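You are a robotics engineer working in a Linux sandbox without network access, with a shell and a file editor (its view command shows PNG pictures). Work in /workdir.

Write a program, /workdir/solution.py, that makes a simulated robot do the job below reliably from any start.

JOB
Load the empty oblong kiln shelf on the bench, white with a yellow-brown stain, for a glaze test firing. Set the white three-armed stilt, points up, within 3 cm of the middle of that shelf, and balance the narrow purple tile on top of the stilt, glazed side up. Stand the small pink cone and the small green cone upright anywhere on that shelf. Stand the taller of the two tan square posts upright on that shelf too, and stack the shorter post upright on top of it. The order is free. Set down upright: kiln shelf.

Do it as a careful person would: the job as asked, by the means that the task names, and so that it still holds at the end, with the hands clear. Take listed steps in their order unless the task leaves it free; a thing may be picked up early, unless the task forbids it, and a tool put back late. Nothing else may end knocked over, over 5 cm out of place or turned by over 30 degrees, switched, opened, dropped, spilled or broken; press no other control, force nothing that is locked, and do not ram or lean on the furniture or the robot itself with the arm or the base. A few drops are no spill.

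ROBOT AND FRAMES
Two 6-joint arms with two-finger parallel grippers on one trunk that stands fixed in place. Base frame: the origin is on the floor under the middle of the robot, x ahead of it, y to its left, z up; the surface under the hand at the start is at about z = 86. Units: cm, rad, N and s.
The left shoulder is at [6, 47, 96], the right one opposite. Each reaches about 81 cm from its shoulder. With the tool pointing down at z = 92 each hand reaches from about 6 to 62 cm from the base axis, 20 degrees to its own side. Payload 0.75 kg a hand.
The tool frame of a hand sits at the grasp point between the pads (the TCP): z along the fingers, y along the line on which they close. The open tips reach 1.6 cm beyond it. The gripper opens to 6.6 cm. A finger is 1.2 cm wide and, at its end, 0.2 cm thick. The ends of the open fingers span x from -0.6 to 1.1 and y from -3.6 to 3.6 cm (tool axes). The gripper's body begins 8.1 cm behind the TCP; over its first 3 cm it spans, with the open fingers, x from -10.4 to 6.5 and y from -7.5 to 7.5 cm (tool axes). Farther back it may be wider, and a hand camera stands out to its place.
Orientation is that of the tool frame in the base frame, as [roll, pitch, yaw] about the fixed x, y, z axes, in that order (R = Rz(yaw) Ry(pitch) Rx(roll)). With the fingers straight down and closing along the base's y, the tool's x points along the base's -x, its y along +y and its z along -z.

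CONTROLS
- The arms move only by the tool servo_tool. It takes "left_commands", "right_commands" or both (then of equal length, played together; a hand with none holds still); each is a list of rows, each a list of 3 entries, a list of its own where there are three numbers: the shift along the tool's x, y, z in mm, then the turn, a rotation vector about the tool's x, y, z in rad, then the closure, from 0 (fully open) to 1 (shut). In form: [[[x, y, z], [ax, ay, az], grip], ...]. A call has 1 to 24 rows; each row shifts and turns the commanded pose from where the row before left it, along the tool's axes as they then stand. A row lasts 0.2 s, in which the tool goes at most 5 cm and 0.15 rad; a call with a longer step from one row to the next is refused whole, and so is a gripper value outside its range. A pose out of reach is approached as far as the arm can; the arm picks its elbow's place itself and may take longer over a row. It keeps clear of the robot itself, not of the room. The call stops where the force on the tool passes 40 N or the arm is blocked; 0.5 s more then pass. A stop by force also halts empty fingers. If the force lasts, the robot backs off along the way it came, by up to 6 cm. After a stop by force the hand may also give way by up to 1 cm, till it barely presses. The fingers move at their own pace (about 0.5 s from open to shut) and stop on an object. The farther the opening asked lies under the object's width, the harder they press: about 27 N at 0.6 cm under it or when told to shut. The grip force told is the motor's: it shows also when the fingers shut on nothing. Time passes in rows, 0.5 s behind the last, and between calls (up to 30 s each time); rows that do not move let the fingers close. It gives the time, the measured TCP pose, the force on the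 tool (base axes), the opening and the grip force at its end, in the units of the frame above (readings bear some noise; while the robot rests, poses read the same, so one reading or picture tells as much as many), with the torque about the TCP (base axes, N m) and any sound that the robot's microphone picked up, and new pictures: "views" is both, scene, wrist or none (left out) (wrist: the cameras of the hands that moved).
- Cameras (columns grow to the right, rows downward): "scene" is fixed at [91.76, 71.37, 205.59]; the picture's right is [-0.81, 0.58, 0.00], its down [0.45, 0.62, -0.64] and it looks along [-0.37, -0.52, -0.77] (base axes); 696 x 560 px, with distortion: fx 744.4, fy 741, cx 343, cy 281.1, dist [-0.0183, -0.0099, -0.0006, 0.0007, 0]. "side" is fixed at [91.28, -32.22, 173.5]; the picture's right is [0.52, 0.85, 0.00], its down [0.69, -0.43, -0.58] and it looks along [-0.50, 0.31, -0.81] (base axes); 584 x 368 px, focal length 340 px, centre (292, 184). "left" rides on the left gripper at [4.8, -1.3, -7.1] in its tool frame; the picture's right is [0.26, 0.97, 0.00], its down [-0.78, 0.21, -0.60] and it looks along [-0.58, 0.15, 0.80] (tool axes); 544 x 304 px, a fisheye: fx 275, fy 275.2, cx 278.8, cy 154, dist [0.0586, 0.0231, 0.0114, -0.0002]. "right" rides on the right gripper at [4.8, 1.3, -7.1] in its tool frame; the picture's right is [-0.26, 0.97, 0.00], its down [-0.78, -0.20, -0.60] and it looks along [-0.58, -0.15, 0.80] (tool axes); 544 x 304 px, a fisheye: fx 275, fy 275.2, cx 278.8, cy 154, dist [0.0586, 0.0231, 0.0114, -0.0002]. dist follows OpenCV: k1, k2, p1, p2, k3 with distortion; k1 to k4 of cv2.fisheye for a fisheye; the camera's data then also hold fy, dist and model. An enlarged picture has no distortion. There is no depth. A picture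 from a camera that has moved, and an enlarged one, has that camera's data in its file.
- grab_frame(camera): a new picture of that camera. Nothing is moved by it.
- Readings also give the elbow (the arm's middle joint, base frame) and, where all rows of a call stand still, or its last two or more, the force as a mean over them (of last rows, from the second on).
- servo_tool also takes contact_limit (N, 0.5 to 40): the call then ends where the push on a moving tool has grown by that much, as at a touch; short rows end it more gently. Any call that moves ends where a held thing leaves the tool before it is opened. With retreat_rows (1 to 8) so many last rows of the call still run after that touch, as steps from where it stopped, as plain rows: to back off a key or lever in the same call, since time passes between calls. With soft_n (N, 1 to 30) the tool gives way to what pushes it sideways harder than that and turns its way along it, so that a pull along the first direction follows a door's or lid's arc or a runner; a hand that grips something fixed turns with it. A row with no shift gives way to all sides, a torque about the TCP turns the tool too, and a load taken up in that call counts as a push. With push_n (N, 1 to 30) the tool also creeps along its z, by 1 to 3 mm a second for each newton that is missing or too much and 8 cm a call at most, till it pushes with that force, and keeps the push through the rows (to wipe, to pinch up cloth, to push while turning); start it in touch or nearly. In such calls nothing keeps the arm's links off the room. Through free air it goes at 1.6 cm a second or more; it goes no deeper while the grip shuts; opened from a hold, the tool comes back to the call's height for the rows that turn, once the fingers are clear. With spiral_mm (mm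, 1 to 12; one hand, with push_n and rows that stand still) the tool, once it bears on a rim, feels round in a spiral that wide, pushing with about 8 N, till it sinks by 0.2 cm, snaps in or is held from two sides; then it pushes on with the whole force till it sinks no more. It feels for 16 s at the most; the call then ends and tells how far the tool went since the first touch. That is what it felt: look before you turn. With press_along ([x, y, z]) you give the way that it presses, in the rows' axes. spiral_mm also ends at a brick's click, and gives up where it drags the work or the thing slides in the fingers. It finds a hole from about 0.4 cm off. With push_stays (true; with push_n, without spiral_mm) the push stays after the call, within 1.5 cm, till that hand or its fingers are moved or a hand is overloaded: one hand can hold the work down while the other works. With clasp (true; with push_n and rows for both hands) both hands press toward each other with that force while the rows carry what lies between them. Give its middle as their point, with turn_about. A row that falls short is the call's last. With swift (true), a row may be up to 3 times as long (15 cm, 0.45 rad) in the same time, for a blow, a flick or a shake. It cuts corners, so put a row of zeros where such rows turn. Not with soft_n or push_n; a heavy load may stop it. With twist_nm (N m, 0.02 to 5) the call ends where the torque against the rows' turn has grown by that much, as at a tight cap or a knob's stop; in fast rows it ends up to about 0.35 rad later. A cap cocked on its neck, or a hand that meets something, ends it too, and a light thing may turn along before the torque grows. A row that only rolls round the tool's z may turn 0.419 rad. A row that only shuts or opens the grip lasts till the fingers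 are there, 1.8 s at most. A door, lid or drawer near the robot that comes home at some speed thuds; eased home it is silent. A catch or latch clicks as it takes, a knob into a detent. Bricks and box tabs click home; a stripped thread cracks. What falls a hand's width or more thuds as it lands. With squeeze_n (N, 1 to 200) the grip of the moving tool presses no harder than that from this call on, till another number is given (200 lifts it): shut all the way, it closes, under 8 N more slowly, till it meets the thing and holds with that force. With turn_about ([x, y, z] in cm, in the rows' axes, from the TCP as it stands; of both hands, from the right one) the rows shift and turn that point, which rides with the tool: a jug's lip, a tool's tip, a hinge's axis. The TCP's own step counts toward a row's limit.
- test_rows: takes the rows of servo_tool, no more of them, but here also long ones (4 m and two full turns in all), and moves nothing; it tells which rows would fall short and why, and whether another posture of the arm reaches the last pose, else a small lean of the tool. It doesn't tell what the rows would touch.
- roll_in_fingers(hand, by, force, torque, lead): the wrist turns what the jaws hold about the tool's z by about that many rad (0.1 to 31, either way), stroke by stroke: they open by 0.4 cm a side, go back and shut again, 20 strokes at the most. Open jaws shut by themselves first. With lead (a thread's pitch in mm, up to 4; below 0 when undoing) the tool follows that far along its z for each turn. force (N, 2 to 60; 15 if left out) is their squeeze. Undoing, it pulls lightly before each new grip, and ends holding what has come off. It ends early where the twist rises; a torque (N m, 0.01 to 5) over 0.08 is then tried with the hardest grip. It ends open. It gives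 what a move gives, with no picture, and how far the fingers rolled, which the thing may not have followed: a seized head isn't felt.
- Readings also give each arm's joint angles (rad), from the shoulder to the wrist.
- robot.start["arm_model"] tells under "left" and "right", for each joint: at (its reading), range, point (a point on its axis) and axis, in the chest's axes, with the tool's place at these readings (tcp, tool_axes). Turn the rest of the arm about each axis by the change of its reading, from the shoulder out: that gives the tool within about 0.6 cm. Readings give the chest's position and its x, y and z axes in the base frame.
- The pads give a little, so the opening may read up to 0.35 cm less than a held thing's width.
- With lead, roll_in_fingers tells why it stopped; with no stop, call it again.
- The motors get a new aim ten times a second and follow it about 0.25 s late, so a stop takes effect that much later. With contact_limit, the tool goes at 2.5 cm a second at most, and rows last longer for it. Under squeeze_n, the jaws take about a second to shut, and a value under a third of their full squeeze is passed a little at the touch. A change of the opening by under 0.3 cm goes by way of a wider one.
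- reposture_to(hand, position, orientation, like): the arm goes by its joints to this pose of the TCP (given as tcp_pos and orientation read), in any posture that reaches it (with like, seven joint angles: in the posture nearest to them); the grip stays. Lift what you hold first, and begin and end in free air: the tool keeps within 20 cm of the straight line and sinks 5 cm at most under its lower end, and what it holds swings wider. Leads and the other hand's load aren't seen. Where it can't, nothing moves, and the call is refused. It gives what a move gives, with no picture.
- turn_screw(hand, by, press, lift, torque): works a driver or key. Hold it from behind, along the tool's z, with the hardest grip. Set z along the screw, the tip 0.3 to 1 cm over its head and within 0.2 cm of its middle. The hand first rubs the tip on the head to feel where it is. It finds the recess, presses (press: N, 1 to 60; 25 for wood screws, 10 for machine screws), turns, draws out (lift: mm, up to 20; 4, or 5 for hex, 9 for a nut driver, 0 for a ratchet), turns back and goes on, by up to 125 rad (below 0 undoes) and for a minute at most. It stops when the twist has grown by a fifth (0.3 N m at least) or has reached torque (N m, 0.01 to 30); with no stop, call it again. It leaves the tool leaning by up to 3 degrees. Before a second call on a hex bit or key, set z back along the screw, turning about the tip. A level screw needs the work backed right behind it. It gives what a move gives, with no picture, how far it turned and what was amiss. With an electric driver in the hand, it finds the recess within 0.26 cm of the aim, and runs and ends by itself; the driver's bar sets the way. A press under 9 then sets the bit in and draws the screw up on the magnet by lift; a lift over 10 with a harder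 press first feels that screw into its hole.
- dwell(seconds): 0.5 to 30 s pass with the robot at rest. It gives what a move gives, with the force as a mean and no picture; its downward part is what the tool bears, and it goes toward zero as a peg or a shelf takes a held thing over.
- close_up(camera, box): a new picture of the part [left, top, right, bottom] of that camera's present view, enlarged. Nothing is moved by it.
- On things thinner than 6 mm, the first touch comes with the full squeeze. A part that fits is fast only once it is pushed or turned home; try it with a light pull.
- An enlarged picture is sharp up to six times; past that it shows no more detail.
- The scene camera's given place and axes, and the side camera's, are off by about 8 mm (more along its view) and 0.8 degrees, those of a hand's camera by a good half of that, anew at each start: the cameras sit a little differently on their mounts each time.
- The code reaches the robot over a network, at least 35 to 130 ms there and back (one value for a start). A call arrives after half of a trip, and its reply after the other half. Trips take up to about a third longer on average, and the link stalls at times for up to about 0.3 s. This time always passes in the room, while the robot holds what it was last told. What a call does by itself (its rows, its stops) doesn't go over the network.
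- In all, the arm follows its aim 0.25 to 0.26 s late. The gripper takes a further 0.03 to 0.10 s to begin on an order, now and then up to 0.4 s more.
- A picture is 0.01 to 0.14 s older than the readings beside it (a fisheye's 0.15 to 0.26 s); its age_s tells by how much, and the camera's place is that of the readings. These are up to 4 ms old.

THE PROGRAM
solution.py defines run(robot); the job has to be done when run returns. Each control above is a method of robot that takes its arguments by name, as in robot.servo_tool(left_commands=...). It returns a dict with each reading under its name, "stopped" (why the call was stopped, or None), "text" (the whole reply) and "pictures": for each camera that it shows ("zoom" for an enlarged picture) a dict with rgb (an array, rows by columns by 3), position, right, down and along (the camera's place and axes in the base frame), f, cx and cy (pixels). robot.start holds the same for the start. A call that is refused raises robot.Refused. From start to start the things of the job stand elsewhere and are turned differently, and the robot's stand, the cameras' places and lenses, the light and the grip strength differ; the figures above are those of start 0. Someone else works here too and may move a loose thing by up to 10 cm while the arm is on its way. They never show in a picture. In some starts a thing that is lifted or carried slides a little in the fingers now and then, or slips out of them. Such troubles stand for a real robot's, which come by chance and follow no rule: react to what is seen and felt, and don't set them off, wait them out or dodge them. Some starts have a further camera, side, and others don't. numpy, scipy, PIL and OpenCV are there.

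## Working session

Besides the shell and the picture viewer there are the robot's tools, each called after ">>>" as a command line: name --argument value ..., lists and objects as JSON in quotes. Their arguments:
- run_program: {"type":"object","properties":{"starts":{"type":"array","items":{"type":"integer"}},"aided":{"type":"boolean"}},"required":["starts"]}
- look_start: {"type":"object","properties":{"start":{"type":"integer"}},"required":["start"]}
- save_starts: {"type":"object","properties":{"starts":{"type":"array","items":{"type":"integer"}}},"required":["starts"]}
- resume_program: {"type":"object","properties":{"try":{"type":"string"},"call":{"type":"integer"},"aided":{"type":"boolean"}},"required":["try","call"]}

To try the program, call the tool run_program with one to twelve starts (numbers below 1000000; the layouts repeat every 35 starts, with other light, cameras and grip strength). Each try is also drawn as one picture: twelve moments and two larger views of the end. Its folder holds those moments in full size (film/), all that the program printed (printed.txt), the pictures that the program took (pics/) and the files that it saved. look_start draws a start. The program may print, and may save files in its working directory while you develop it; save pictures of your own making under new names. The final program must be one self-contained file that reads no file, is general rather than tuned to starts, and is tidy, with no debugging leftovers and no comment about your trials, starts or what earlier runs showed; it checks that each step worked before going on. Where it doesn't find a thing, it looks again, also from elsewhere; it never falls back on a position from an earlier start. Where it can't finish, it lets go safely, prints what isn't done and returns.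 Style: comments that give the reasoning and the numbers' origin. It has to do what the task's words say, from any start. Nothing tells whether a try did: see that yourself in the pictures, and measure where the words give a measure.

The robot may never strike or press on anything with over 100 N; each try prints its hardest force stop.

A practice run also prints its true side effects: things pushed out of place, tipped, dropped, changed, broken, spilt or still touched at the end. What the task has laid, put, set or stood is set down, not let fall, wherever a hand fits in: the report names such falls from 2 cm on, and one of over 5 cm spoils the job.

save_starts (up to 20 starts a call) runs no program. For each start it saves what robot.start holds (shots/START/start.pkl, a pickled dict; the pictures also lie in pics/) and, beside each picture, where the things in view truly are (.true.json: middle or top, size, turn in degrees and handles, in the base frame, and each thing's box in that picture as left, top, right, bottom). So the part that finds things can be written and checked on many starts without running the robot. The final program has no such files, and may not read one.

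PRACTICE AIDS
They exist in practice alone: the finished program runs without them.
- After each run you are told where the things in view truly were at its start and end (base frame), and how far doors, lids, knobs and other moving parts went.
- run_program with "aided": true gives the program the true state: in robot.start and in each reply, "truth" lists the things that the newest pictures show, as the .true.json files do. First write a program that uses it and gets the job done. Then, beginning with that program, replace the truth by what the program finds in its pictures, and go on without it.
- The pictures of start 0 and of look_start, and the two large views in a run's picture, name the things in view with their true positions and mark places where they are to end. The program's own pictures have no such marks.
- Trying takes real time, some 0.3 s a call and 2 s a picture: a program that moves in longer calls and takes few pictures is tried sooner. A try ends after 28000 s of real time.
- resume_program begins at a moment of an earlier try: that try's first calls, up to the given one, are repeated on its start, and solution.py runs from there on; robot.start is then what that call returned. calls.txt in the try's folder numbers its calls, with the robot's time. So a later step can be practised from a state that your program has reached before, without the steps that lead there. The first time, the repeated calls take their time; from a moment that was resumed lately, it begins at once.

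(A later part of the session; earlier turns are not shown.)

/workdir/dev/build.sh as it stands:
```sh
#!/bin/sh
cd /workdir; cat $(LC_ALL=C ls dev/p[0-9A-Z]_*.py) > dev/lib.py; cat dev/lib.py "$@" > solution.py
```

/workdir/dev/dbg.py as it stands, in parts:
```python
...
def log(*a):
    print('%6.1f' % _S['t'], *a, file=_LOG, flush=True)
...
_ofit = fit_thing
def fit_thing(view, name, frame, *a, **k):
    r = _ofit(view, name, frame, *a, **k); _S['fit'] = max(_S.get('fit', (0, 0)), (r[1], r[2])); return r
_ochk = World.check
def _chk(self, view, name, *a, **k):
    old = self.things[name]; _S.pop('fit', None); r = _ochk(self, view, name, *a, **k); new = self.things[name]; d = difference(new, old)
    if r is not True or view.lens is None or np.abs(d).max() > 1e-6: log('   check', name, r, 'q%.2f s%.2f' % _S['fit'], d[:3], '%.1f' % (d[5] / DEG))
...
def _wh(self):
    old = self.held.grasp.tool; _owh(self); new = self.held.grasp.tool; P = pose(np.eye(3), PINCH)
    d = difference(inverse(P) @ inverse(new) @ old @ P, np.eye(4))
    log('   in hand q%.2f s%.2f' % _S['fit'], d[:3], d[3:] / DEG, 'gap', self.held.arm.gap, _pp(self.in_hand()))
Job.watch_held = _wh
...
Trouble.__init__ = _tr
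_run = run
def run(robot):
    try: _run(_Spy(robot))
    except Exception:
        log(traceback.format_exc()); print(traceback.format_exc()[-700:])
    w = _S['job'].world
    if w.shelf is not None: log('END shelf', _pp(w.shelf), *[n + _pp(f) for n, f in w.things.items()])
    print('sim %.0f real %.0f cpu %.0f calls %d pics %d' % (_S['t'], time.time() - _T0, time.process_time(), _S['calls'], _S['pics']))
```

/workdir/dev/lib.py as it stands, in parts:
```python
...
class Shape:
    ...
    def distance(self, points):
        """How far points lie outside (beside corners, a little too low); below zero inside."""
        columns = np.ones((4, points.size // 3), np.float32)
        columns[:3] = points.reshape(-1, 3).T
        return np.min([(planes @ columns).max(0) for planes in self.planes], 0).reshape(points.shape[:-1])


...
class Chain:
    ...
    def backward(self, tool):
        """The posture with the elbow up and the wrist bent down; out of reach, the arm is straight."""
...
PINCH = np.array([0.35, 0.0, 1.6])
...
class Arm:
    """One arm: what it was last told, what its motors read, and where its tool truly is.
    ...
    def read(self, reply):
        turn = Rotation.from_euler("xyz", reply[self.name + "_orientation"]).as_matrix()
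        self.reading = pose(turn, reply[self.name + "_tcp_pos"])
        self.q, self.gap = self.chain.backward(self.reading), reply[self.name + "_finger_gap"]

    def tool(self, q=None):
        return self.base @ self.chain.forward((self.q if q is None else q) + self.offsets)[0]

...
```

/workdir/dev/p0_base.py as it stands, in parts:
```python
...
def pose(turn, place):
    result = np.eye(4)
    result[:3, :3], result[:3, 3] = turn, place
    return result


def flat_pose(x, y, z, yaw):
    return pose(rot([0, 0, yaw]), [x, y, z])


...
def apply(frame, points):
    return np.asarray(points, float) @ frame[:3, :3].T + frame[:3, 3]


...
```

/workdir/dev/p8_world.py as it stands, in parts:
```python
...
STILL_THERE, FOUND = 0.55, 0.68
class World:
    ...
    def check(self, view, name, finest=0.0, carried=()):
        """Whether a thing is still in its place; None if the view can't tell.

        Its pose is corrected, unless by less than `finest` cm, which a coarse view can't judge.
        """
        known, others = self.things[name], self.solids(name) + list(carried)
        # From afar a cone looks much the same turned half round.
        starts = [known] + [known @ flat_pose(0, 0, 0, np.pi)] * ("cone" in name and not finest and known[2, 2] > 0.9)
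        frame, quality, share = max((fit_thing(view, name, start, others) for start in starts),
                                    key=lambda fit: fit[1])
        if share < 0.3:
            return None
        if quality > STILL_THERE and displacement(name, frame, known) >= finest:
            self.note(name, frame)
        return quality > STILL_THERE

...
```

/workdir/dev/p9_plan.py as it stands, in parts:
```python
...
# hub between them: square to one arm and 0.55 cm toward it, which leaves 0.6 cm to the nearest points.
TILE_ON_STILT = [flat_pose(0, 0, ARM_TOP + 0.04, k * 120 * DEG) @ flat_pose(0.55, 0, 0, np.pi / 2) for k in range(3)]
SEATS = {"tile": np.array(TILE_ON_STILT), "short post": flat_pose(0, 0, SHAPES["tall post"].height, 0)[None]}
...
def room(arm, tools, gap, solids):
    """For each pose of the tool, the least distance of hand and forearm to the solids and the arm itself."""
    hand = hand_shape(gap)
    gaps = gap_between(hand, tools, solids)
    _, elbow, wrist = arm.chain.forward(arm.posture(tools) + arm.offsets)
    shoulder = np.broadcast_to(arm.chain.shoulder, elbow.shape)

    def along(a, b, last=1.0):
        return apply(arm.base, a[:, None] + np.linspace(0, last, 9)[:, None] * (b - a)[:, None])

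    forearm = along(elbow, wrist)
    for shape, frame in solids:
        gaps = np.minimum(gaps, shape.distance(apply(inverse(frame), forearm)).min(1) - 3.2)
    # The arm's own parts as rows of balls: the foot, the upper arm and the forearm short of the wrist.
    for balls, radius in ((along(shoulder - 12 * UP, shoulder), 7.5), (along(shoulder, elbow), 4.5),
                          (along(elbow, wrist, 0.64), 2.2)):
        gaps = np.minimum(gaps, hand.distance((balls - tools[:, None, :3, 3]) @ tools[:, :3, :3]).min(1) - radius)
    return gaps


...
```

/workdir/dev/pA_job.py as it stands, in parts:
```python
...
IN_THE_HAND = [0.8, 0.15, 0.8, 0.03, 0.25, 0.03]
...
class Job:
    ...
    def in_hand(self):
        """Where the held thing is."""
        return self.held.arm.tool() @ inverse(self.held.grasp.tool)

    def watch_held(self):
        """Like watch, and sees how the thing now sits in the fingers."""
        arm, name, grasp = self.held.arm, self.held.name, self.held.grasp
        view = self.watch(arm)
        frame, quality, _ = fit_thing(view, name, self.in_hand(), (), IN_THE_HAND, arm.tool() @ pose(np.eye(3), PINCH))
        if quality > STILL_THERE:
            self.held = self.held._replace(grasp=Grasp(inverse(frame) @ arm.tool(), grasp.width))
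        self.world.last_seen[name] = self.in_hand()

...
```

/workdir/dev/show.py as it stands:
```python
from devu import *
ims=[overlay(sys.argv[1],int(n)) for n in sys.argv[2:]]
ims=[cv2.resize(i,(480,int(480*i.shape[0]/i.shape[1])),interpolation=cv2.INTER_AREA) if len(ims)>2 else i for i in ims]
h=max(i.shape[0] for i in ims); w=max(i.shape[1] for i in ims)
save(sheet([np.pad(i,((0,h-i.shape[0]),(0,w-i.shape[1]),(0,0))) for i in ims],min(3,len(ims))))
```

View /workdir/dev/v.png

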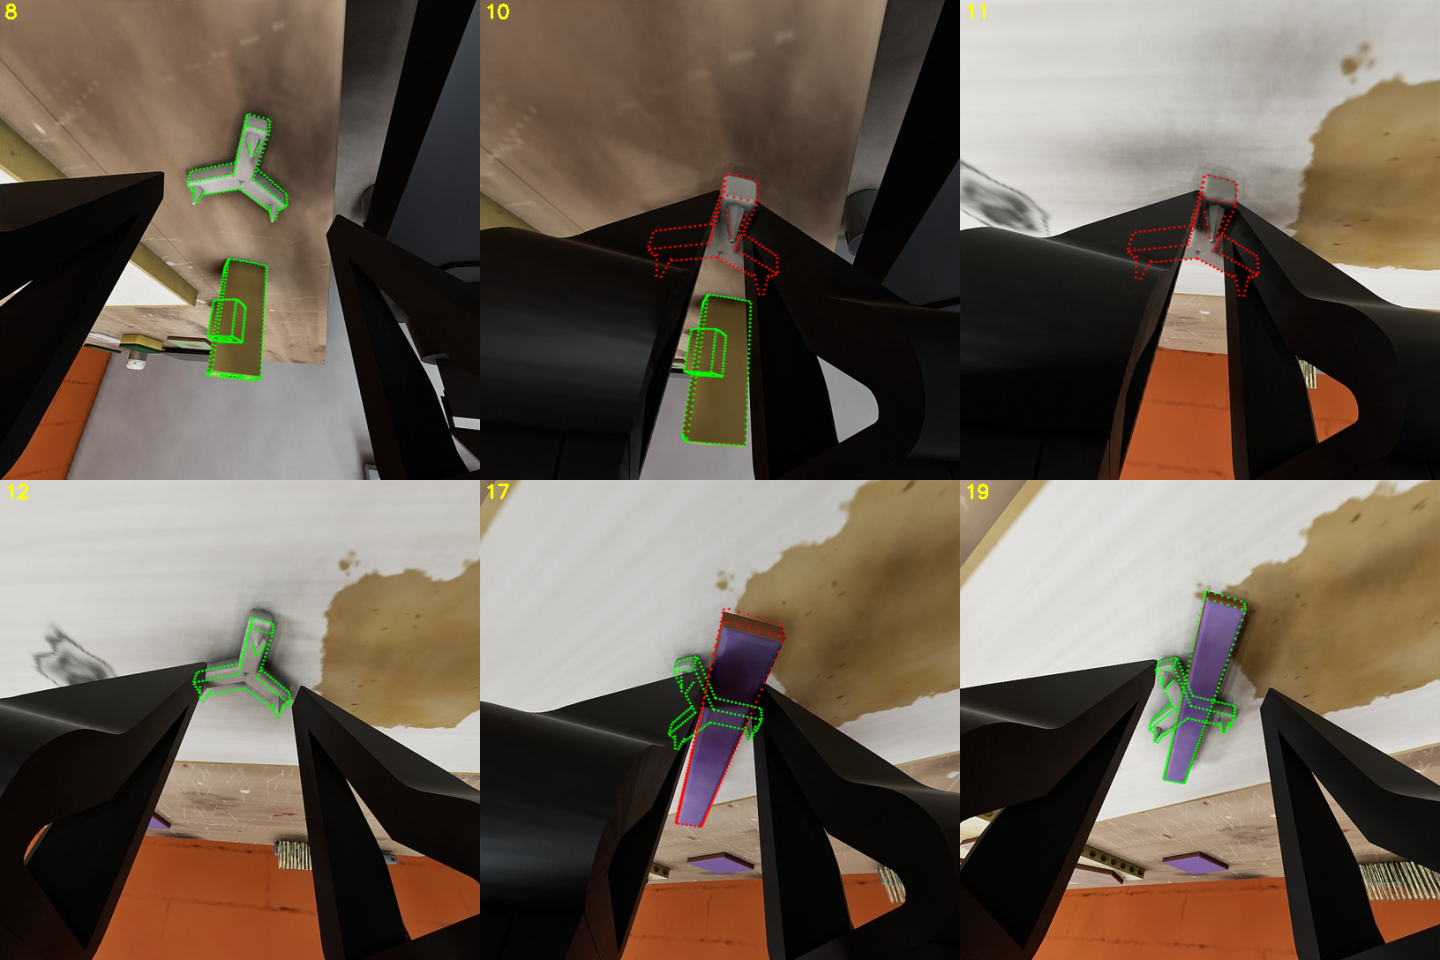

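```bash
cd /workdir && python - <<'EOF'
def sub(p,*pairs):
    s=open(p).read()
    for a,b in pairs:
        assert a in s,(p,a); s=s.replace(a,b)
    open(p,'w').write(s)
sub('dev/p9_plan.py',
('''    # The arm's own parts as rows of balls: the foot, the upper arm and the forearm short of the wrist.
''','''    # The arm's own parts as rows of balls: the foot, the upper arm and the forearm short of the wrist.
    # Their places are exactly known, so room there counts threefold.
'''),
("gaps = np.minimum(gaps, hand.distance((balls - tools[:, None, :3, 3]) @ tools[:, :3, :3]).min(1) - radius)",
 "local = (balls - tools[:, None, :3, 3]) @ tools[:, :3, :3]\n        gaps = np.minimum(gaps, 3 * (hand.distance(local).min(1) - radius))"),
("ARM_TOP + 0.04","ARM_TOP + 0.12"))
sub('dev/p8_world.py',
('''starts = [known] + [known @ flat_pose(0, 0, 0, np.pi)] * ("cone" in name and not finest and known[2, 2] > 0.9)''',
 '''starts = [known]
        if "cone" in name and not finest and known[2, 2] > 0.9:
            starts.append(known @ flat_pose(0, 0, 0, np.pi))'''))
sub('dev/pA_job.py',
('''        frame, quality, _ = fit_thing(view, name, self.in_hand(), (), IN_THE_HAND, arm.tool() @ pose(np.eye(3), PINCH))
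        if quality > STILL_THERE:
''','''        frame, quality, share = fit_thing(view, name, self.in_hand(), (), IN_THE_HAND,
                                          arm.tool() @ pose(np.eye(3), PINCH))
        # Where the fingers hide most of it, a fit can drift; then only a clear gain counts.
        unmoved = fit_thing(view, name, self.in_hand(), reaches=())[1]
        if quality > STILL_THERE and (share > 0.3 or quality > unmoved + 0.35):
'''))
sub('dev/dbg.py',
("_run = run\n","""_S['joints'] = []
_opl = Arm.play
def _pl(self, postures, rest):
    q0 = self.q.copy(); _opl(self, postures, rest)
    _S['joints'].append(dict(arm=self.name, aim=self.chain.backward(self.told), q=self.q.copy(), q0=q0, goal=np.array(postures[-1]), way=self.way.copy(), lead=self.lead.copy(), rest=rest, n=len(postures), held=_S['job'].held and _S['job'].held.name, z=apply(self.tool(), PINCH)[2], t=_S['t']))
Arm.play = _pl
_run = run
"""),
("    w = _S['job'].world\n","    w = _S['job'].world; pickle.dump(_S['joints'], open('joints.pkl', 'wb'))\n"),
("r = _ofit(view, name, frame, *a, **k); _S['fit'] = max(_S.get('fit', (0, 0)), (r[1], r[2])); return r","r = _ofit(view, name, frame, *a, **k)\n    if k.get('reaches') == (): _S['unmoved'] = r[1]\n    else: _S['fit'] = max(_S.get('fit', (0, 0)), (r[1], r[2]))\n    return r"),
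("log('   in hand q%.2f s%.2f' % _S['fit'],","log('   in hand q%.2f s%.2f' % _S['fit'], 'u%.2f' % _S['unmoved'],"))
EOF
cat > dev/ed.py <<'EOF'
def sub(p,*pairs):
    p='/workdir/dev/'+p; s=open(p).read()
    for a,b in pairs:
        assert a in s,(p,a); s=s.replace(a,b)
    open(p,'w').write(s)
def between(p,a,b,new):
    p='/workdir/dev/'+p; s=open(p).read(); i=s.index(a); j=len(s) if b is None else s.index(b,i+1)
    open(p,'w').write(s[:i]+new+s[j:])
EOF
dev/build.sh dev/dbg.py
```

```text
(no output)
```

>>> run_program --starts '[1,19,26,30,9]' --aided true

```text
start 1: the program ran to its end; ended at 472 s after 259 calls; force stops 0; side effects: none; picture: runs/009_start1/film.png
truly, at the start (base frame, cm): kiln stilt middle [29.1, 19.0, 87.2], turned 2.0 degrees; half kiln shelf top [53.3, 13.3, 88.2], turned -88.0 degrees; liner tile middle [27.0, -0.4, 86.5], turned 92.0 degrees; firing cone middle [28.7, -15.6, 87.1], turned 47.0 degrees; guard cone middle [35.7, -26.4, 87.1], turned -45.0 degrees; kiln post middle [32.1, 32.3, 91.1], turned -27.0 degrees; short kiln post middle [37.2, 43.0, 88.5], turned 96.0 degrees; firing cone tip middle [28.8, -15.5, 89.5], turned to 0.0 degrees (shut 0.0, open 95.0); guard cone tip middle [35.8, -26.5, 89.5], turned to 0.0 degrees (shut 0.0, open 95.0); half kiln shelf middle [53.3, 13.3, 87.1], turned -88.0 degrees
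truly, at the end (base frame, cm): kiln stilt middle [53.0, 13.0, 89.4], turned -106.0 degrees; half kiln shelf top [53.3, 13.3, 88.2], turned -88.0 degrees; liner tile middle [53.0, 13.1, 89.9], turned 165.0 degrees; firing cone middle [45.3, -7.8, 89.3], turned 45.0 degrees; guard cone middle [57.5, -5.6, 89.3], turned 46.0 degrees; kiln post middle [46.0, 30.4, 93.3], turned -11.0 degrees; short kiln post middle [46.0, 30.5, 100.9], turned 79.0 degrees
truly, parts that move: firing cone tip turns from 0 (shut) to 95 (open) degrees: 0 at the start, 0 to 0 on the way, 0 at the end; guard cone tip turns from 0 (shut) to 95 (open) degrees: 0 at the start, 0 to 0 on the way, 0 at the end
The shelf is loaded.
sim 471 real 519 cpu 84 calls 259 pics 55

start 19: the program ran to its end; ended at 480 s after 273 calls; force stops 0; side effects: none; picture: runs/009_start19/film.png
truly, at the start (base frame, cm): kiln stilt middle [34.9, 24.3, 87.2], turned 59.0 degrees; half kiln shelf top [59.4, 25.3, 88.2], turned -87.0 degrees; liner tile middle [40.1, 2.0, 86.5], turned -83.0 degrees; firing cone middle [25.1, 15.6, 87.1], turned 167.0 degrees; guard cone middle [37.0, -12.4, 87.1], turned 82.0 degrees; kiln post middle [39.0, 36.8, 91.1], turned 169.0 degrees; short kiln post middle [36.6, 47.1, 88.5], turned 81.0 degrees; square tile middle [57.0, 62.0, 86.5], turned -96.0 degrees; firing cone tip middle [25.0, 15.6, 89.5], turned to 0.0 degrees (shut 0.0, open 95.0); half kiln shelf middle [59.4, 25.3, 87.1], turned -87.0 degrees; sponge middle [71.0, 60.0, 87.6]; guard cone tip middle [37.1, -12.3, 89.5], turned to 0.0 degrees (shut 0.0, open 95.0)
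truly, at the end (base frame, cm): kiln stilt middle [59.9, 25.7, 89.4], turned 31.0 degrees; half kiln shelf top [59.4, 25.3, 88.2], turned -87.0 degrees; liner tile middle [59.4, 24.8, 89.9], turned 2.0 degrees; firing cone middle [51.8, 42.3, 89.3], turned 168.0 degrees; guard cone middle [55.3, 5.6, 89.3], turned 121.0 degrees; kiln post middle [60.1, 44.5, 93.3], turned -179.0 degrees; short kiln post middle [60.0, 44.6, 100.9], turned 92.0 degrees
truly, parts that move: firing cone tip turns from 0 (shut) to 95 (open) degrees: 0 at the start, 0 to 0 on the way, 0 at the end; guard cone tip turns from 0 (shut) to 95 (open) degrees: 0 at the start, 0 to 0 on the way, 0 at the end; dial turns from 0 (shut) to 355 (open) degrees: 0 at the start, 0 to 0 on the way, 0 at the end
The shelf is loaded.
sim 480 real 533 cpu 85 calls 273 pics 55

start 26: the program ran to its end; ended at 474 s after 260 calls; force stops 0; side effects: none; picture: runs/009_start26/film.png
truly, at the start (base frame, cm): kiln stilt middle [26.7, -4.5, 87.2], turned -26.0 degrees; half kiln shelf top [57.2, -6.3, 88.2], turned -77.0 degrees; liner tile middle [36.1, -12.9, 86.5], turned 87.0 degrees; firing cone middle [27.9, -19.2, 87.1], turned 29.0 degrees; guard cone middle [32.8, -35.2, 87.1], turned 15.0 degrees; kiln post middle [33.8, 9.0, 91.1], turned 15.0 degrees; short kiln post middle [31.7, 26.9, 88.5], turned -56.0 degrees; firing cone tip middle [27.9, -19.1, 89.5], turned to 0.0 degrees (shut 0.0, open 95.0); guard cone tip middle [32.9, -35.2, 89.5], turned to 0.0 degrees (shut 0.0, open 95.0); half kiln shelf middle [57.2, -6.3, 87.1], turned -77.0 degrees
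truly, at the end (base frame, cm): kiln stilt middle [56.8, -6.9, 89.4], turned -29.0 degrees; half kiln shelf top [57.2, -6.3, 88.2], turned -77.0 degrees; liner tile middle [56.8, -6.9, 89.9], turned 62.0 degrees; firing cone middle [54.5, -24.7, 89.3], turned 31.0 degrees; guard cone middle [66.9, -23.6, 89.3], turned -59.0 degrees; kiln post middle [45.9, 10.7, 93.3], turned 46.0 degrees; short kiln post middle [45.9, 10.9, 100.9], turned -45.0 degrees; kitchen scale tare button middle [54.4, 69.5, 87.9], slid to -0.0 (shut 0.0, open 0.2)
truly, parts that move: firing cone tip turns from 0 (shut) to 95 (open) degrees: 0 at the start, 0 to 0 on the way, 0 at the end; guard cone tip turns from 0 (shut) to 95 (open) degrees: 0 at the start, 0 to 0 on the way, 0 at the end; kitchen scale tare button slides from 0 (shut) to 2 (open) mm: -0 at the start, -0 to -0 on the way, -0 at the end
The shelf is loaded.
sim 474 real 518 cpu 78 calls 260 pics 55

start 30: the program ran to its end; ended at 492 s after 261 calls; force stops 0; side effects: none; picture: runs/009_start30/film.png
truly, at the start (base frame, cm): kiln stilt middle [27.2, 5.2, 87.2], turned 168.0 degrees; half kiln shelf top [54.6, 11.4, 88.2], turned -76.0 degrees; liner tile middle [32.9, -5.0, 86.5], turned -90.0 degrees; firing cone middle [26.9, -10.5, 87.1], turned 157.0 degrees; guard cone middle [25.2, -31.6, 87.1], turned 108.0 degrees; kiln post middle [31.5, 22.3, 91.1], turned 148.0 degrees; short kiln post middle [26.1, 33.5, 88.5], turned 1.0 degrees; firing cone tip middle [26.8, -10.4, 89.5], turned to 0.0 degrees (shut 0.0, open 95.0); guard cone tip middle [25.2, -31.5, 89.5], turned to 0.0 degrees (shut 0.0, open 95.0); half kiln shelf middle [54.6, 11.4, 87.1], turned -76.0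 degrees
truly, at the end (base frame, cm): kiln stilt middle [54.5, 11.9, 89.4], turned 121.0 degrees; half kiln shelf top [54.6, 11.4, 88.2], turned -76.0 degrees; liner tile middle [54.6, 11.1, 89.9], turned -27.0 degrees; firing cone middle [52.7, -9.0, 89.3], turned 135.0 degrees; guard cone middle [49.3, -2.4, 89.3], turned 31.0 degrees; kiln post middle [43.6, 26.7, 93.3], turned 151.0 degrees; short kiln post middle [43.9, 27.1, 100.9], turned 59.0 degrees
truly, parts that move: firing cone tip turns from 0 (shut) to 95 (open) degrees: 0 at the start, 0 to 0 on the way, 0 at the end; guard cone tip turns from 0 (shut) to 95 (open) degrees: 0 at the start, 0 to 0 on the way, 0 at the end
The shelf is loaded.
sim 492 real 536 cpu 89 calls 261 pics 55

start 9: the program ran to its end; ended at 586 s after 294 calls; force stops 0; side effects: none; picture: runs/009_start9/film.png
truly, at the start (base frame, cm): kiln stilt middle [37.1, -12.4, 87.2], turned -5.0 degrees; half kiln shelf top [74.0, -15.9, 88.2], turned 64.0 degrees; liner tile middle [33.4, -29.3, 86.5], turned -23.0 degrees; firing cone middle [28.5, -18.6, 87.1], turned -53.0 degrees; guard cone middle [29.9, -43.9, 87.1], turned 8.0 degrees; kiln post middle [36.6, -0.1, 91.1], turned -47.0 degrees; short kiln post middle [35.4, 13.3, 88.5], turned 43.0 degrees; firing cone tip middle [28.5, -18.7, 89.5], turned to 0.0 degrees (shut 0.0, open 95.0); guard cone tip middle [30.0, -43.9, 89.5], turned to 0.0 degrees (shut 0.0, open 95.0)
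truly, at the end (base frame, cm): kiln stilt middle [72.6, -16.6, 89.4], turned -135.0 degrees; half kiln shelf top [74.0, -15.9, 88.2], turned 64.0 degrees; liner tile middle [72.8, -15.6, 89.9], turned -165.0 degrees; firing cone middle [59.3, -30.0, 89.3], turned -74.0 degrees; guard cone middle [71.1, -37.8, 89.3], turned -90.0 degrees; kiln post middle [67.1, -30.0, 93.3], turned -73.0 degrees; short kiln post middle [67.3, -30.0, 100.9], turned 19.0 degrees; kitchen scale tare button middle [54.4, 59.5, 87.9], slid to -0.0 (shut 0.0, open 0.2)
truly, parts that move: firing cone tip turns from 0 (shut) to 95 (open) degrees: 0 at the start, 0 to 0 on the way, 0 at the end; guard cone tip turns from 0 (shut) to 95 (open) degrees: 0 at the start, 0 to 0 on the way, 0 at the end; kitchen scale tare button slides from 0 (shut) to 2 (open) mm: -0 at the start, -0 to -0 on the way, -0 at the end; second kiln isolator lever turns from -40 (shut) to 40 (open) degrees: 40 at the start, 40 to 40 on the way, 40 at the end
The shelf is loaded.
sim 586 real 613 cpu 92 calls 294 pics 61
```

```bash
cd /workdir && mkdir -p keep && cp -r dev/p*.py keep/
grep -h -E "TROUBLE|NOT LOC|False|None|CALL" runs/009*/log.txt | cut -c1-150 | awk '{$1="";print}' | sort | uniq -c | sort -rn | head -20; grep -h "in hand" runs/009*/log.txt | cut -c8-110 | awk '{print $3,$4,$5}' | tr '\n' ';'
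```

```text
     28  check pink cone None q0.00 s0.00 [0. 0. 0.] 0.0
      3  check short post None q0.00 s0.00 [0. 0. 0.] 0.0
      2  check tall post None q0.00 s0.00 [0. 0. 0.] 0.0
      2  check green cone None q0.00 s0.00 [0. 0. 0.] 0.0
      1  check tile None q1.00 s0.26 [0. 0. 0.] 0.0
      1  check tile None q1.00 s0.14 [0. 0. 0.] 0.0
      1  check stilt None q0.95 s0.29 [0. 0. 0.] 0.0
      1  check stilt None q0.50 s0.29 [0. 0. 0.] 0.0
      1  check stilt None q0.23 s0.10 [0. 0. 0.] 0.0
      1  check stilt None q0.00 s0.12 [0. 0. 0.] 0.0
      1  check stilt None q0.00 s0.11 [0. 0. 0.] 0.0
      1  check stilt None q0.00 s0.09 [0. 0. 0.] 0.0
      1  check stilt None q0.00 s0.07 [0. 0. 0.] 0.0
      1  check stilt None q0.00 s0.00 [0. 0. 0.] 0.0
      1  check short post None q0.98 s0.28 [0. 0. 0.] 0.0
      1  check short post False q0.52 s0.93 [0. 0. 0.] 0.0
q0.95 s0.15 u0.72;q0.94 s0.15 u0.65;q0.92 s0.44 u0.79;q0.98 s0.46 u0.86;q0.98 s0.46 u0.98;q0.99 s0.72 u0.49;q1.00 s0.71 u1.00;q0.97 s0.63 u0.91;q0.98 s0.64 u0.96;q0.97 s0.75 u0.53;q0.97 s0.78 u0.98;q0.99 s0.80 u0.91;q0.90 s0.74 u0.95;q0.95 s0.80 u0.92;q1.00 s0.16 u0.98;q0.93 s0.15 u0.83;q0.95 s0.73 u0.98;q0.99 s0.67 u0.97;q0.99 s0.66 u0.99;q0.86 s0.79 u0.60;q0.88 s0.77 u0.92;q1.00 s0.78 u0.98;q0.99 s0.72 u0.97;q0.97 s0.77 u0.97;q0.98 s0.78 u0.99;q0.97 s0.74 u0.94;q0.98 s0.76 u0.96;q0.97 s0.73 u0.98;q1.00 s0.11 u0.83;q0.89 s0.13 u0.84;q0.95 s0.41 u0.24;q0.95 s0.41 u0.96;q0.95 s0.41 u0.95;q0.99 s0.66 u0.51;q0.98 s0.67 u0.99;q0.94 s0.79 u0.89;q0.92 s0.80 u0.92;q1.00 s0.49 u0.13;q1.00 s0.60 u0.99;q0.98 s0.35 u0.71;q1.00 s0.46 u0.99;q0.97 s0.47 u0.91;q0.95 s0.13 u0.38;q0.93 s0.14 u0.95;q0.97 s0.40 u0.65;q0.97 s0.41 u0.96;q0.98 s0.41 u0.97;q0.99 s0.81 u0.95;q1.00 s0.79 u0.94;q0.96 s0.72 u0.95;q1.00 s0.68 u0.91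;q0.95 s0.75 u0.88;q0.98 s0.75 u0.96;q0.98 s0.79 u0.45;q0.91 s0.74 u0.97;q0.76 s0.73 u0.67;q0.96 s0.19 u0.66;q0.99 s0.20 u0.66;q0.95 s0.14 u0.95;q0.00 s0.00 u0.00;q1.00 s0.29 u0.97;q0.94 s0.34 u0.82;q0.94 s0.33 u0.94;q0.99 s0.57 u0.90;q0.99 s0.50 u0.99;q1.00 s0.54 u0.97;q1.00 s0.12 u1.00;q0.99 s0.59 u0.87;q1.00 s0.42 u0.88;q0.91 s0.44 u0.87;q0.99 s0.49 u0.95;q0.96 s0.42 u0.97;
```

View /workdir/runs/009_start9/film.png

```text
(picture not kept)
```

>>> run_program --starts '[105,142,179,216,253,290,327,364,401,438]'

```text
start 105: the program ran to its end; ended at 351 s after 189 calls; force stops 0; side effects: none; picture: runs/010_start105/film.png
truly, at the start (base frame, cm): kiln stilt middle [26.6, 17.0, 87.2], turned -104.0 degrees; half kiln shelf top [61.6, 11.2, 88.2], turned 107.0 degrees; liner tile middle [33.8, -0.8, 86.5], turned -39.0 degrees; firing cone middle [24.5, -21.2, 87.1], turned -86.0 degrees; guard cone middle [29.4, -21.8, 87.1], turned -25.0 degrees; kiln post middle [34.7, 14.9, 91.1], turned 2.0 degrees; short kiln post middle [38.9, 39.4, 88.5], turned -13.0 degrees; firing cone tip middle [24.5, -21.3, 89.5], turned to 0.0 degrees (shut 0.0, open 95.0); guard cone tip middle [29.5, -21.9, 89.5], turned to 0.0 degrees (shut 0.0, open 95.0); half kiln shelf middle [61.6, 11.2, 87.1], turned 107.0 degrees
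truly, at the end (base frame, cm): kiln stilt middle [26.6, 17.0, 87.2], turned -104.0 degrees; half kiln shelf top [61.6, 11.2, 88.2], turned 107.0 degrees; liner tile middle [33.8, -0.8, 86.5], turned -39.0 degrees; firing cone middle [59.4, -11.2, 89.3], turned -60.0 degrees; guard cone middle [56.9, -3.0, 89.3], turned 30.0 degrees; kiln post middle [49.8, 25.9, 93.3], turned 75.0 degrees; short kiln post middle [49.7, 25.9, 100.9], turned -16.0 degrees; kitchen scale tare button middle [54.4, 69.5, 87.9], slid to -0.0 (shut 0.0, open 0.2)
truly, parts that move: firing cone tip turns from 0 (shut) to 95 (open) degrees: 0 at the start, 0 to 0 on the way, 0 at the end; guard cone tip turns from 0 (shut) to 95 (open) degrees: 0 at the start, 0 to 0 on the way, 0 at the end; kitchen scale tare button slides from 0 (shut) to 2 (open) mm: -0 at the start, -0 to -0 on the way, -0 at the end
Not done: stilt, tile.
sim 351 real 448 cpu 65 calls 189 pics 42

start 142: the program ran to its end; ended at 305 s after 166 calls; force stops 2, the hardest at 44 N; side effects: cone is still touched; picture: runs/010_start142/film.png
truly, at the start (base frame, cm): kiln stilt middle [28.7, -5.3, 87.2], turned 61.0 degrees; half kiln shelf top [67.6, -21.7, 88.2], turned 88.0 degrees; liner tile middle [39.4, -28.8, 86.5], turned -140.0 degrees; firing cone middle [28.0, -21.2, 87.1], turned -97.0 degrees; guard cone middle [32.7, -39.1, 87.1], turned 85.0 degrees; kiln post middle [33.8, 8.9, 91.1], turned -164.0 degrees; short kiln post middle [27.3, 9.6, 88.5], turned -85.0 degrees; guard cone tip middle [32.7, -39.0, 89.5], turned to 0.0 degrees (shut 0.0, open 95.0); firing cone tip middle [27.9, -21.3, 89.5], turned to 0.0 degrees (shut 0.0, open 95.0); kitchen scale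 tare button middle [54.4, 49.5, 87.9], slid to -0.0 (shut 0.0, open 0.2); square tile middle [57.0, 37.0, 86.5], turned -96.0 degrees; kitchen scale middle [63.0, 55.0, 86.9], turned -90.0 degrees; sponge middle [71.0, 35.0, 87.6]; half kiln shelf middle [67.6, -21.7, 87.1], turned 88.0 degrees
truly, at the end (base frame, cm): kiln stilt middle [67.9, -22.1, 89.4], turned -30.0 degrees; half kiln shelf top [67.6, -21.7, 88.2], turned 88.0 degrees; liner tile middle [67.4, -21.1, 89.9], turned 0.0 degrees; firing cone middle [56.0, -39.5, 89.5], turned -167.0 degrees; guard cone middle [32.7, -39.1, 87.1], turned 85.0 degrees; kiln post middle [33.8, 8.9, 91.1], turned -164.0 degrees; short kiln post middle [27.3, 9.6, 88.5], turned -85.0 degrees; firing cone tip middle [56.1, -39.6, 91.9], turned to 0.0 degrees (shut 0.0, open 95.0); half kiln shelf middle [67.6, -21.7, 87.1], turned 88.0 degrees; guard cone tip middle [32.7, -39.0, 89.5], turned to 0.0 degrees (shut 0.0, open 95.0); hexagon tile middle [76.0, -64.9, 88.7], turned -90.0 degrees; square tile middle [99.0, -38.3, 86.5], turned -82.0 degrees; hexagon tile middle [92.6, -64.9, 88.7], turned -89.0 degrees; kiln shelf middle [76.0, -79.3, 87.1], turned -90.0 degrees
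truly, parts that move: guard cone tip turns from 0 (shut) to 95 (open) degrees: 0 at the start, 0 to 0 on the way, 0 at the end; firing cone tip turns from 0 (shut) to 95 (open) degrees: 0 at the start, 0 to 0 on the way, 0 at the end; kitchen scale tare button slides from 0 (shut) to 2 (open) mm: -0 at the start, -0 to -0 on the way, -0 at the end; second kiln isolator lever turns from -40 (shut) to 40 (open) degrees: 40 at the start, 40 to 40 on the way, 40 at the end
Looking again, as stopped in row 9 (right hand): the force on the tool passed its limit at 44 N (the readings are from after the stop); the commanded pose is now the measured one.
Looking again, as stopped in row 4 (right hand): the force on the tool passed its limit at 40 N (the readings are from after the stop); the commanded pose is now the measured one.
Looking again, as there is no way for the pink cone.
Looking again, as there is no way for the pink cone.
Looking again, as there is no way for the pink cone.
Looking again, as there is no way for the pink cone.
Not done: pink cone, green cone, tall post, short post.
sim 304 real 409 cpu 57 calls 166 pics 40

start 179: the program ran to its end; ended at 505 s after 270 calls; force stops 0; side effects: none; picture: runs/010_start179/film.png
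truly, at the start (base frame, cm): kiln stilt middle [31.7, 9.7, 87.2], turned -24.0 degrees; half kiln shelf top [57.0, 9.9, 88.2], turned -90.0 degrees; liner tile middle [38.9, 1.3, 86.5], turned -93.0 degrees; firing cone middle [34.2, 1.5, 87.1], turned 61.0 degrees; guard cone middle [38.6, -16.6, 87.1], turned -147.0 degrees; kiln post middle [39.5, 22.9, 91.1], turned 152.0 degrees; short kiln post middle [28.7, 39.5, 88.5], turned -33.0 degrees; firing cone tip middle [34.3, 1.5, 89.5], turned to 0.0 degrees (shut 0.0, open 95.0); guard cone tip middle [38.6, -16.6, 89.5], turned to 0.0 degrees (shut 0.0, open 95.0); half kiln shelf middle [57.0, 9.9, 87.1], turned -90.0 degrees
truly, at the end (base frame, cm): kiln stilt middle [56.8, 9.4, 89.4], turned -119.0 degrees; half kiln shelf top [57.0, 9.9, 88.2], turned -90.0 degrees; liner tile middle [56.9, 9.3, 89.9], turned -28.0 degrees; firing cone middle [50.0, -9.3, 89.3], turned 46.0 degrees; guard cone middle [62.7, -9.2, 89.3], turned -56.0 degrees; kiln post middle [50.1, 27.3, 93.3], turned 150.0 degrees; short kiln post middle [50.1, 27.2, 100.9], turned -32.0 degrees
truly, parts that move: firing cone tip turns from 0 (shut) to 95 (open) degrees: 0 at the start, 0 to 0 on the way, 0 at the end; guard cone tip turns from 0 (shut) to 95 (open) degrees: 0 at the start, 0 to 0 on the way, 0 at the end; kitchen scale tare button slides from 0 (shut) to 2 (open) mm: -0 at the start, -0 to -0 on the way, -0 at the end
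The shelf is loaded.
sim 505 real 607 cpu 87 calls 270 pics 55

start 216: the program ran to its end; ended at 494 s after 239 calls; force stops 0; side effects: none; picture: runs/010_start216/film.png
truly, at the start (base frame, cm): kiln stilt middle [34.8, 16.5, 87.2], turned -118.0 degrees; half kiln shelf top [70.8, 11.4, 88.2], turned -108.0 degrees; liner tile middle [32.5, 3.7, 86.5], turned -27.0 degrees; firing cone middle [26.3, -6.1, 87.1], turned 173.0 degrees; guard cone middle [42.3, -24.7, 87.1], turned -150.0 degrees; kiln post middle [38.4, 24.6, 91.1], turned -82.0 degrees; short kiln post middle [31.9, 37.6, 88.5], turned 137.0 degrees; firing cone tip middle [26.2, -6.1, 89.5], turned to 0.0 degrees (shut 0.0, open 95.0); guard cone tip middle [42.3, -24.8, 89.5], turned to 0.0 degrees (shut 0.0, open 95.0)
truly, at the end (base frame, cm): kiln stilt middle [69.5, 11.8, 89.4], turned 165.0 degrees; half kiln shelf top [70.8, 11.4, 88.2], turned -108.0 degrees; liner tile middle [70.5, 12.2, 89.9], turned -45.0 degrees; firing cone middle [27.4, 3.0, 87.1], turned -178.0 degrees; guard cone middle [42.3, -24.7, 87.1], turned -150.0 degrees; kiln post middle [38.4, 24.6, 91.1], turned -82.0 degrees; short kiln post middle [31.9, 37.6, 88.5], turned 137.0 degrees; firing cone tip middle [27.3, 3.0, 89.5], turned to 0.0 degrees (shut 0.0, open 95.0); guard cone tip middle [42.3, -24.8, 89.5], turned to 0.0 degrees (shut 0.0, open 95.0)
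truly, parts that move: firing cone tip turns from 0 (shut) to 95 (open) degrees: 0 at the start, 0 to 0 on the way, 0 at the end; guard cone tip turns from 0 (shut) to 95 (open) degrees: 0 at the start, 0 to 0 on the way, 0 at the end
Looking again, as the fingers did not close on the pink cone.
Looking again, as the fingers did not close on the pink cone.
Looking again, as the fingers did not close on the pink cone.
Looking again, as the fingers did not close on the pink cone.
Looking again, as the fingers did not close on the pink cone.
Looking again, as the fingers did not close on the pink cone.
Not done: pink cone, green cone, tall post, short post.
sim 494 real 525 cpu 59 calls 239 pics 47

start 253: the program ran to its end; ended at 461 s after 238 calls; force stops 0; side effects: none; picture: runs/010_start253/film.png
truly, at the start (base frame, cm): kiln stilt middle [34.7, 9.2, 87.2], turned 1.0 degrees; half kiln shelf top [58.9, 14.0, 88.2], turned -89.0 degrees; liner tile middle [30.1, -3.7, 86.5], turned 78.0 degrees; firing cone middle [29.9, -17.1, 87.1], turned -26.0 degrees; guard cone middle [34.9, -28.9, 87.1], turned -170.0 degrees; kiln post middle [40.6, 26.2, 91.1], turned -55.0 degrees; short kiln post middle [30.3, 35.4, 88.5], turned -14.0 degrees; firing cone tip middle [30.0, -17.2, 89.5], turned to 0.0 degrees (shut 0.0, open 95.0); guard cone tip middle [34.8, -28.9, 89.5], turned to 0.0 degrees (shut 0.0, open 95.0); half kiln shelf middle [58.9, 14.0, 87.1], turned -89.0 degrees
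truly, at the end (base frame, cm): kiln stilt middle [59.7, 14.2, 89.4], turned 15.0 degrees; half kiln shelf top [58.9, 14.0, 88.2], turned -90.0 degrees; liner tile middle [58.8, 13.6, 89.9], turned 166.0 degrees; firing cone middle [30.4, -23.9, 87.1], turned -19.0 degrees; guard cone middle [34.9, -28.9, 87.1], turned -170.0 degrees; kiln post middle [40.6, 26.2, 91.1], turned -55.0 degrees; short kiln post middle [30.3, 35.4, 88.5], turned -14.0 degrees; firing cone tip middle [30.5, -23.9, 89.5], turned to 0.0 degrees (shut 0.0, open 95.0); guard cone tip middle [34.8, -28.9, 89.5], turned to 0.0 degrees (shut 0.0, open 95.0); half kiln shelf middle [58.9, 14.0, 87.1], turned -90.0 degrees; kitchen scale tare button middle [54.4, 79.5, 87.9], slid to -0.0 (shut 0.0, open 0.2)
truly, parts that move: firing cone tip turns from 0 (shut) to 95 (open) degrees: 0 at the start, 0 to 0 on the way, 0 at the end; guard cone tip turns from 0 (shut) to 95 (open) degrees: 0 at the start, 0 to 0 on the way, 0 at the end; kitchen scale tare button slides from 0 (shut) to 2 (open) mm: -0 at the start, -0 to -0 on the way, -0 at the end
Looking again, as the fingers did not close on the pink cone.
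Looking again, as the fingers did not close on the pink cone.
Looking again, as the fingers did not close on the pink cone.
Looking again, as the fingers did not close on the pink cone.
Looking again, as the fingers did not close on the pink cone.
Looking again, as the fingers did not close on the pink cone.
Not done: pink cone, green cone, tall post, short post.
sim 460 real 508 cpu 61 calls 238 pics 47

start 290: the program ran to its end; ended at 601 s after 307 calls; force stops 0; side effects: post tipped; post was dropped, not set down; the machine was left at fault (fault purple liner); picture: runs/010_start290/film.png
truly, at the start (base frame, cm): kiln stilt middle [29.4, 20.1, 87.2], turned 80.0 degrees; half kiln shelf top [63.2, 14.9, 88.2], turned 85.0 degrees; liner tile middle [34.4, 0.3, 86.5], turned -134.0 degrees; firing cone middle [24.4, -6.6, 87.1], turned 113.0 degrees; guard cone middle [30.6, -25.1, 87.1], turned 146.0 degrees; kiln post middle [41.7, 23.6, 91.1], turned -12.0 degrees; short kiln post middle [31.5, 40.9, 88.5], turned 15.0 degrees; firing cone tip middle [24.3, -6.5, 89.5], turned to 0.0 degrees (shut 0.0, open 95.0); guard cone tip middle [30.5, -25.1, 89.5], turned to 0.0 degrees (shut 0.0, open 95.0); half kiln shelf middle [63.2, 14.9, 87.1], turned 85.0 degrees
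truly, at the end (base frame, cm): kiln stilt middle [63.6, 15.1, 89.4], turned 15.0 degrees; half kiln shelf top [63.2, 14.9, 88.2], turned 85.0 degrees; liner tile middle [59.9, 15.0, 89.7], turned -17.0 degrees; firing cone middle [57.8, 32.7, 89.3], turned 172.0 degrees; guard cone middle [53.0, -5.0, 89.3], turned -135.0 degrees; kiln post middle [74.2, 32.0, 90.3], turned 171.0 degrees; short kiln post middle [65.6, 32.9, 90.7], turned 17.0 degrees
truly, parts that move: firing cone tip turns from 0 (shut) to 95 (open) degrees: 0 at the start, 0 to 0 on the way, 0 at the end; guard cone tip turns from 0 (shut) to 95 (open) degrees: 0 at the start, 0 to 0 on the way, 0 at the end
Looking again, as the fingers did not close on the tile.
The shelf is loaded.
sim 601 real 694 cpu 98 calls 307 pics 58

start 327: the program ran to its end; ended at 483 s after 260 calls; force stops 0; side effects: none; picture: runs/010_start327/film.png
truly, at the start (base frame, cm): kiln stilt middle [30.4, -6.0, 87.2], turned 75.0 degrees; half kiln shelf top [60.4, -12.2, 88.2], turned 86.0 degrees; liner tile middle [28.7, -16.8, 86.5], turned -161.0 degrees; firing cone middle [26.2, -26.9, 87.1], turned -93.0 degrees; guard cone middle [35.0, -23.4, 87.1], turned -3.0 degrees; kiln post middle [40.9, -3.3, 91.1], turned -123.0 degrees; short kiln post middle [26.9, 20.4, 88.5], turned -160.0 degrees; guard cone tip middle [35.1, -23.4, 89.5], turned to 0.0 degrees (shut 0.0, open 95.0); firing cone tip middle [26.2, -27.0, 89.5], turned to 0.0 degrees (shut 0.0, open 95.0); square tile middle [57.0, 57.0, 86.5], turned -96.0 degrees; half kiln shelf middle [60.4, -12.2, 87.1], turned 86.0 degrees; sponge middle [71.0, 55.0, 87.6]; kitchen scale middle [63.0, 75.0, 86.9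], turned -90.0 degrees
truly, at the end (base frame, cm): kiln stilt middle [60.1, -11.6, 89.4], turned 105.0 degrees; half kiln shelf top [60.4, -12.2, 88.2], turned 86.0 degrees; liner tile middle [60.2, -11.7, 89.9], turned -166.0 degrees; firing cone middle [52.2, -29.1, 89.3], turned -168.0 degrees; guard cone middle [64.4, -31.7, 89.3], turned 31.0 degrees; kiln post middle [53.2, 9.2, 93.3], turned -136.0 degrees; short kiln post middle [53.0, 9.1, 100.9], turned 135.0 degrees
truly, parts that move: guard cone tip turns from 0 (shut) to 95 (open) degrees: 0 at the start, 0 to 0 on the way, 0 at the end; firing cone tip turns from 0 (shut) to 95 (open) degrees: 0 at the start, 0 to 0 on the way, 0 at the end; kitchen scale tare button slides from 0 (shut) to 2 (open) mm: -0 at the start, -0 to -0 on the way, -0 at the end
The shelf is loaded.
sim 483 real 592 cpu 91 calls 260 pics 55

start 364: the program ran to its end; ended at 96 s after 48 calls; force stops 0; side effects: none; picture: runs/010_start364/film.png
truly, at the start (base frame, cm): kiln stilt middle [32.0, 21.0, 87.2], turned 36.0 degrees; half kiln shelf top [55.2, 1.6, 88.2], turned -91.0 degrees; liner tile middle [36.6, 2.8, 86.5], turned 98.0 degrees; firing cone middle [29.6, -7.0, 87.1], turned -85.0 degrees; guard cone middle [34.2, -26.8, 87.1], turned -28.0 degrees; kiln post middle [26.5, 32.8, 91.1], turned -84.0 degrees; short kiln post middle [35.6, 34.5, 88.5], turned -148.0 degrees; firing cone tip middle [29.6, -7.1, 89.5], turned to 0.0 degrees (shut 0.0, open 95.0); guard cone tip middle [34.3, -26.9, 89.5], turned to 0.0 degrees (shut 0.0, open 95.0); half kiln shelf middle [55.2, 1.6, 87.1], turned -91.0 degrees
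truly, at the end (base frame, cm): kiln stilt middle [32.0, 21.0, 87.2], turned 36.0 degrees; half kiln shelf top [55.2, 1.6, 88.2], turned -91.0 degrees; liner tile middle [36.6, 2.8, 86.5], turned 98.0 degrees; firing cone middle [29.6, -7.0, 87.1], turned -85.0 degrees; guard cone middle [34.2, -26.8, 87.1], turned -28.0 degrees; kiln post middle [26.5, 32.8, 91.1], turned -84.0 degrees; short kiln post middle [35.6, 34.5, 88.5], turned -148.0 degrees
truly, parts that move: firing cone tip turns from 0 (shut) to 95 (open) degrees: 0 at the start, 0 to 0 on the way, 0 at the end; guard cone tip turns from 0 (shut) to 95 (open) degrees: 0 at the start, 0 to 0 on the way, 0 at the end; kitchen scale tare button slides from 0 (shut) to 2 (open) mm: -0 at the start, -0 to -0 on the way, -0 at the end
Looking again, as the left arm has no free way.
Looking again, as the left arm has no free way.
Looking again, as the left arm has no free way.
Looking again, as the left arm has no free way.
Looking again, as the left arm has no free way.
Looking again, as the left arm has no free way.
Not done: stilt, tile, pink cone, green cone, tall post, short post.
sim 88 real 153 cpu 32 calls 48 pics 22

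start 401: the program ran to its end; ended at 382 s after 202 calls; force stops 0; side effects: none; picture: runs/010_start401/film.png
truly, at the start (base frame, cm): kiln stilt middle [38.9, -12.2, 87.2], turned -60.0 degrees; half kiln shelf top [71.5, -17.1, 88.2], turned -57.0 degrees; liner tile middle [35.7, -20.9, 86.5], turned -13.0 degrees; firing cone middle [41.6, -29.2, 87.1], turned 74.0 degrees; guard cone middle [37.2, -42.3, 87.1], turned 44.0 degrees; kiln post middle [42.5, -0.3, 91.1], turned -4.0 degrees; short kiln post middle [35.2, 22.3, 88.5], turned 67.0 degrees; firing cone tip middle [41.6, -29.1, 89.5], turned to 0.0 degrees (shut 0.0, open 95.0); guard cone tip middle [37.3, -42.2, 89.5], turned to 0.0 degrees (shut 0.0, open 95.0)
truly, at the end (base frame, cm): kiln stilt middle [38.9, -12.2, 87.2], turned -60.0 degrees; half kiln shelf top [71.5, -17.1, 88.2], turned -57.0 degrees; liner tile middle [35.7, -20.9, 86.5], turned -13.0 degrees; firing cone middle [57.4, -7.5, 89.3], turned -135.0 degrees; guard cone middle [72.5, -35.0, 89.3], turned 17.0 degrees; kiln post middle [58.7, -0.3, 93.3], turned -44.0 degrees; short kiln post middle [58.6, -0.2, 100.9], turned -45.0 degrees
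truly, parts that move: firing cone tip turns from 0 (shut) to 95 (open) degrees: 0 at the start, 0 to 0 on the way, 0 at the end; guard cone tip turns from 0 (shut) to 95 (open) degrees: 0 at the start, 0 to 0 on the way, 0 at the end; kitchen scale tare button slides from 0 (shut) to 2 (open) mm: -0 at the start, -0 to -0 on the way, -0 at the end
Not done: stilt, tile.
sim 382 real 477 cpu 63 calls 202 pics 42

start 438: the program ran to its end; ended at 484 s after 265 calls; force stops 0; side effects: none; picture: runs/010_start438/film.png
truly, at the start (base frame, cm): kiln stilt middle [35.6, 15.0, 87.2], turned 151.0 degrees; half kiln shelf top [59.2, 14.4, 88.2], turned -102.0 degrees; liner tile middle [33.8, -1.4, 86.5], turned -48.0 degrees; firing cone middle [29.4, -11.3, 87.1], turned -110.0 degrees; guard cone middle [46.4, -22.7, 87.1], turned -80.0 degrees; kiln post middle [31.5, 24.1, 91.1], turned 68.0 degrees; short kiln post middle [33.0, 32.4, 88.5], turned -134.0 degrees; firing cone tip middle [29.4, -11.4, 89.5], turned to 0.0 degrees (shut 0.0, open 95.0); guard cone tip middle [46.4, -22.8, 89.5], turned to 0.0 degrees (shut 0.0, open 95.0); half kiln shelf middle [59.2, 14.4, 87.1], turned -102.0 degrees
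truly, at the end (base frame, cm): kiln stilt middle [59.8, 14.4, 89.4], turned 14.0 degrees; half kiln shelf top [59.2, 14.4, 88.2], turned -102.0 degrees; liner tile middle [59.1, 13.8, 89.9], turned -15.0 degrees; firing cone middle [46.2, -4.0, 89.3], turned -136.0 degrees; guard cone middle [60.1, -7.0, 89.3], turned -138.0 degrees; kiln post middle [56.1, 32.9, 93.3], turned 74.0 degrees; short kiln post middle [56.0, 32.9, 100.9], turned -107.0 degrees; kitchen scale tare button middle [54.4, 74.5, 87.9], slid to -0.0 (shut 0.0, open 0.2)
truly, parts that move: firing cone tip turns from 0 (shut) to 95 (open) degrees: 0 at the start, 0 to 0 on the way, 0 at the end; guard cone tip turns from 0 (shut) to 95 (open) degrees: 0 at the start, 0 to 0 on the way, 0 at the end; kitchen scale tare button slides from 0 (shut) to 2 (open) mm: -0 at the start, -0 to -0 on the way, -0 at the end
The shelf is loaded.
sim 484 real 569 cpu 85 calls 265 pics 55
```

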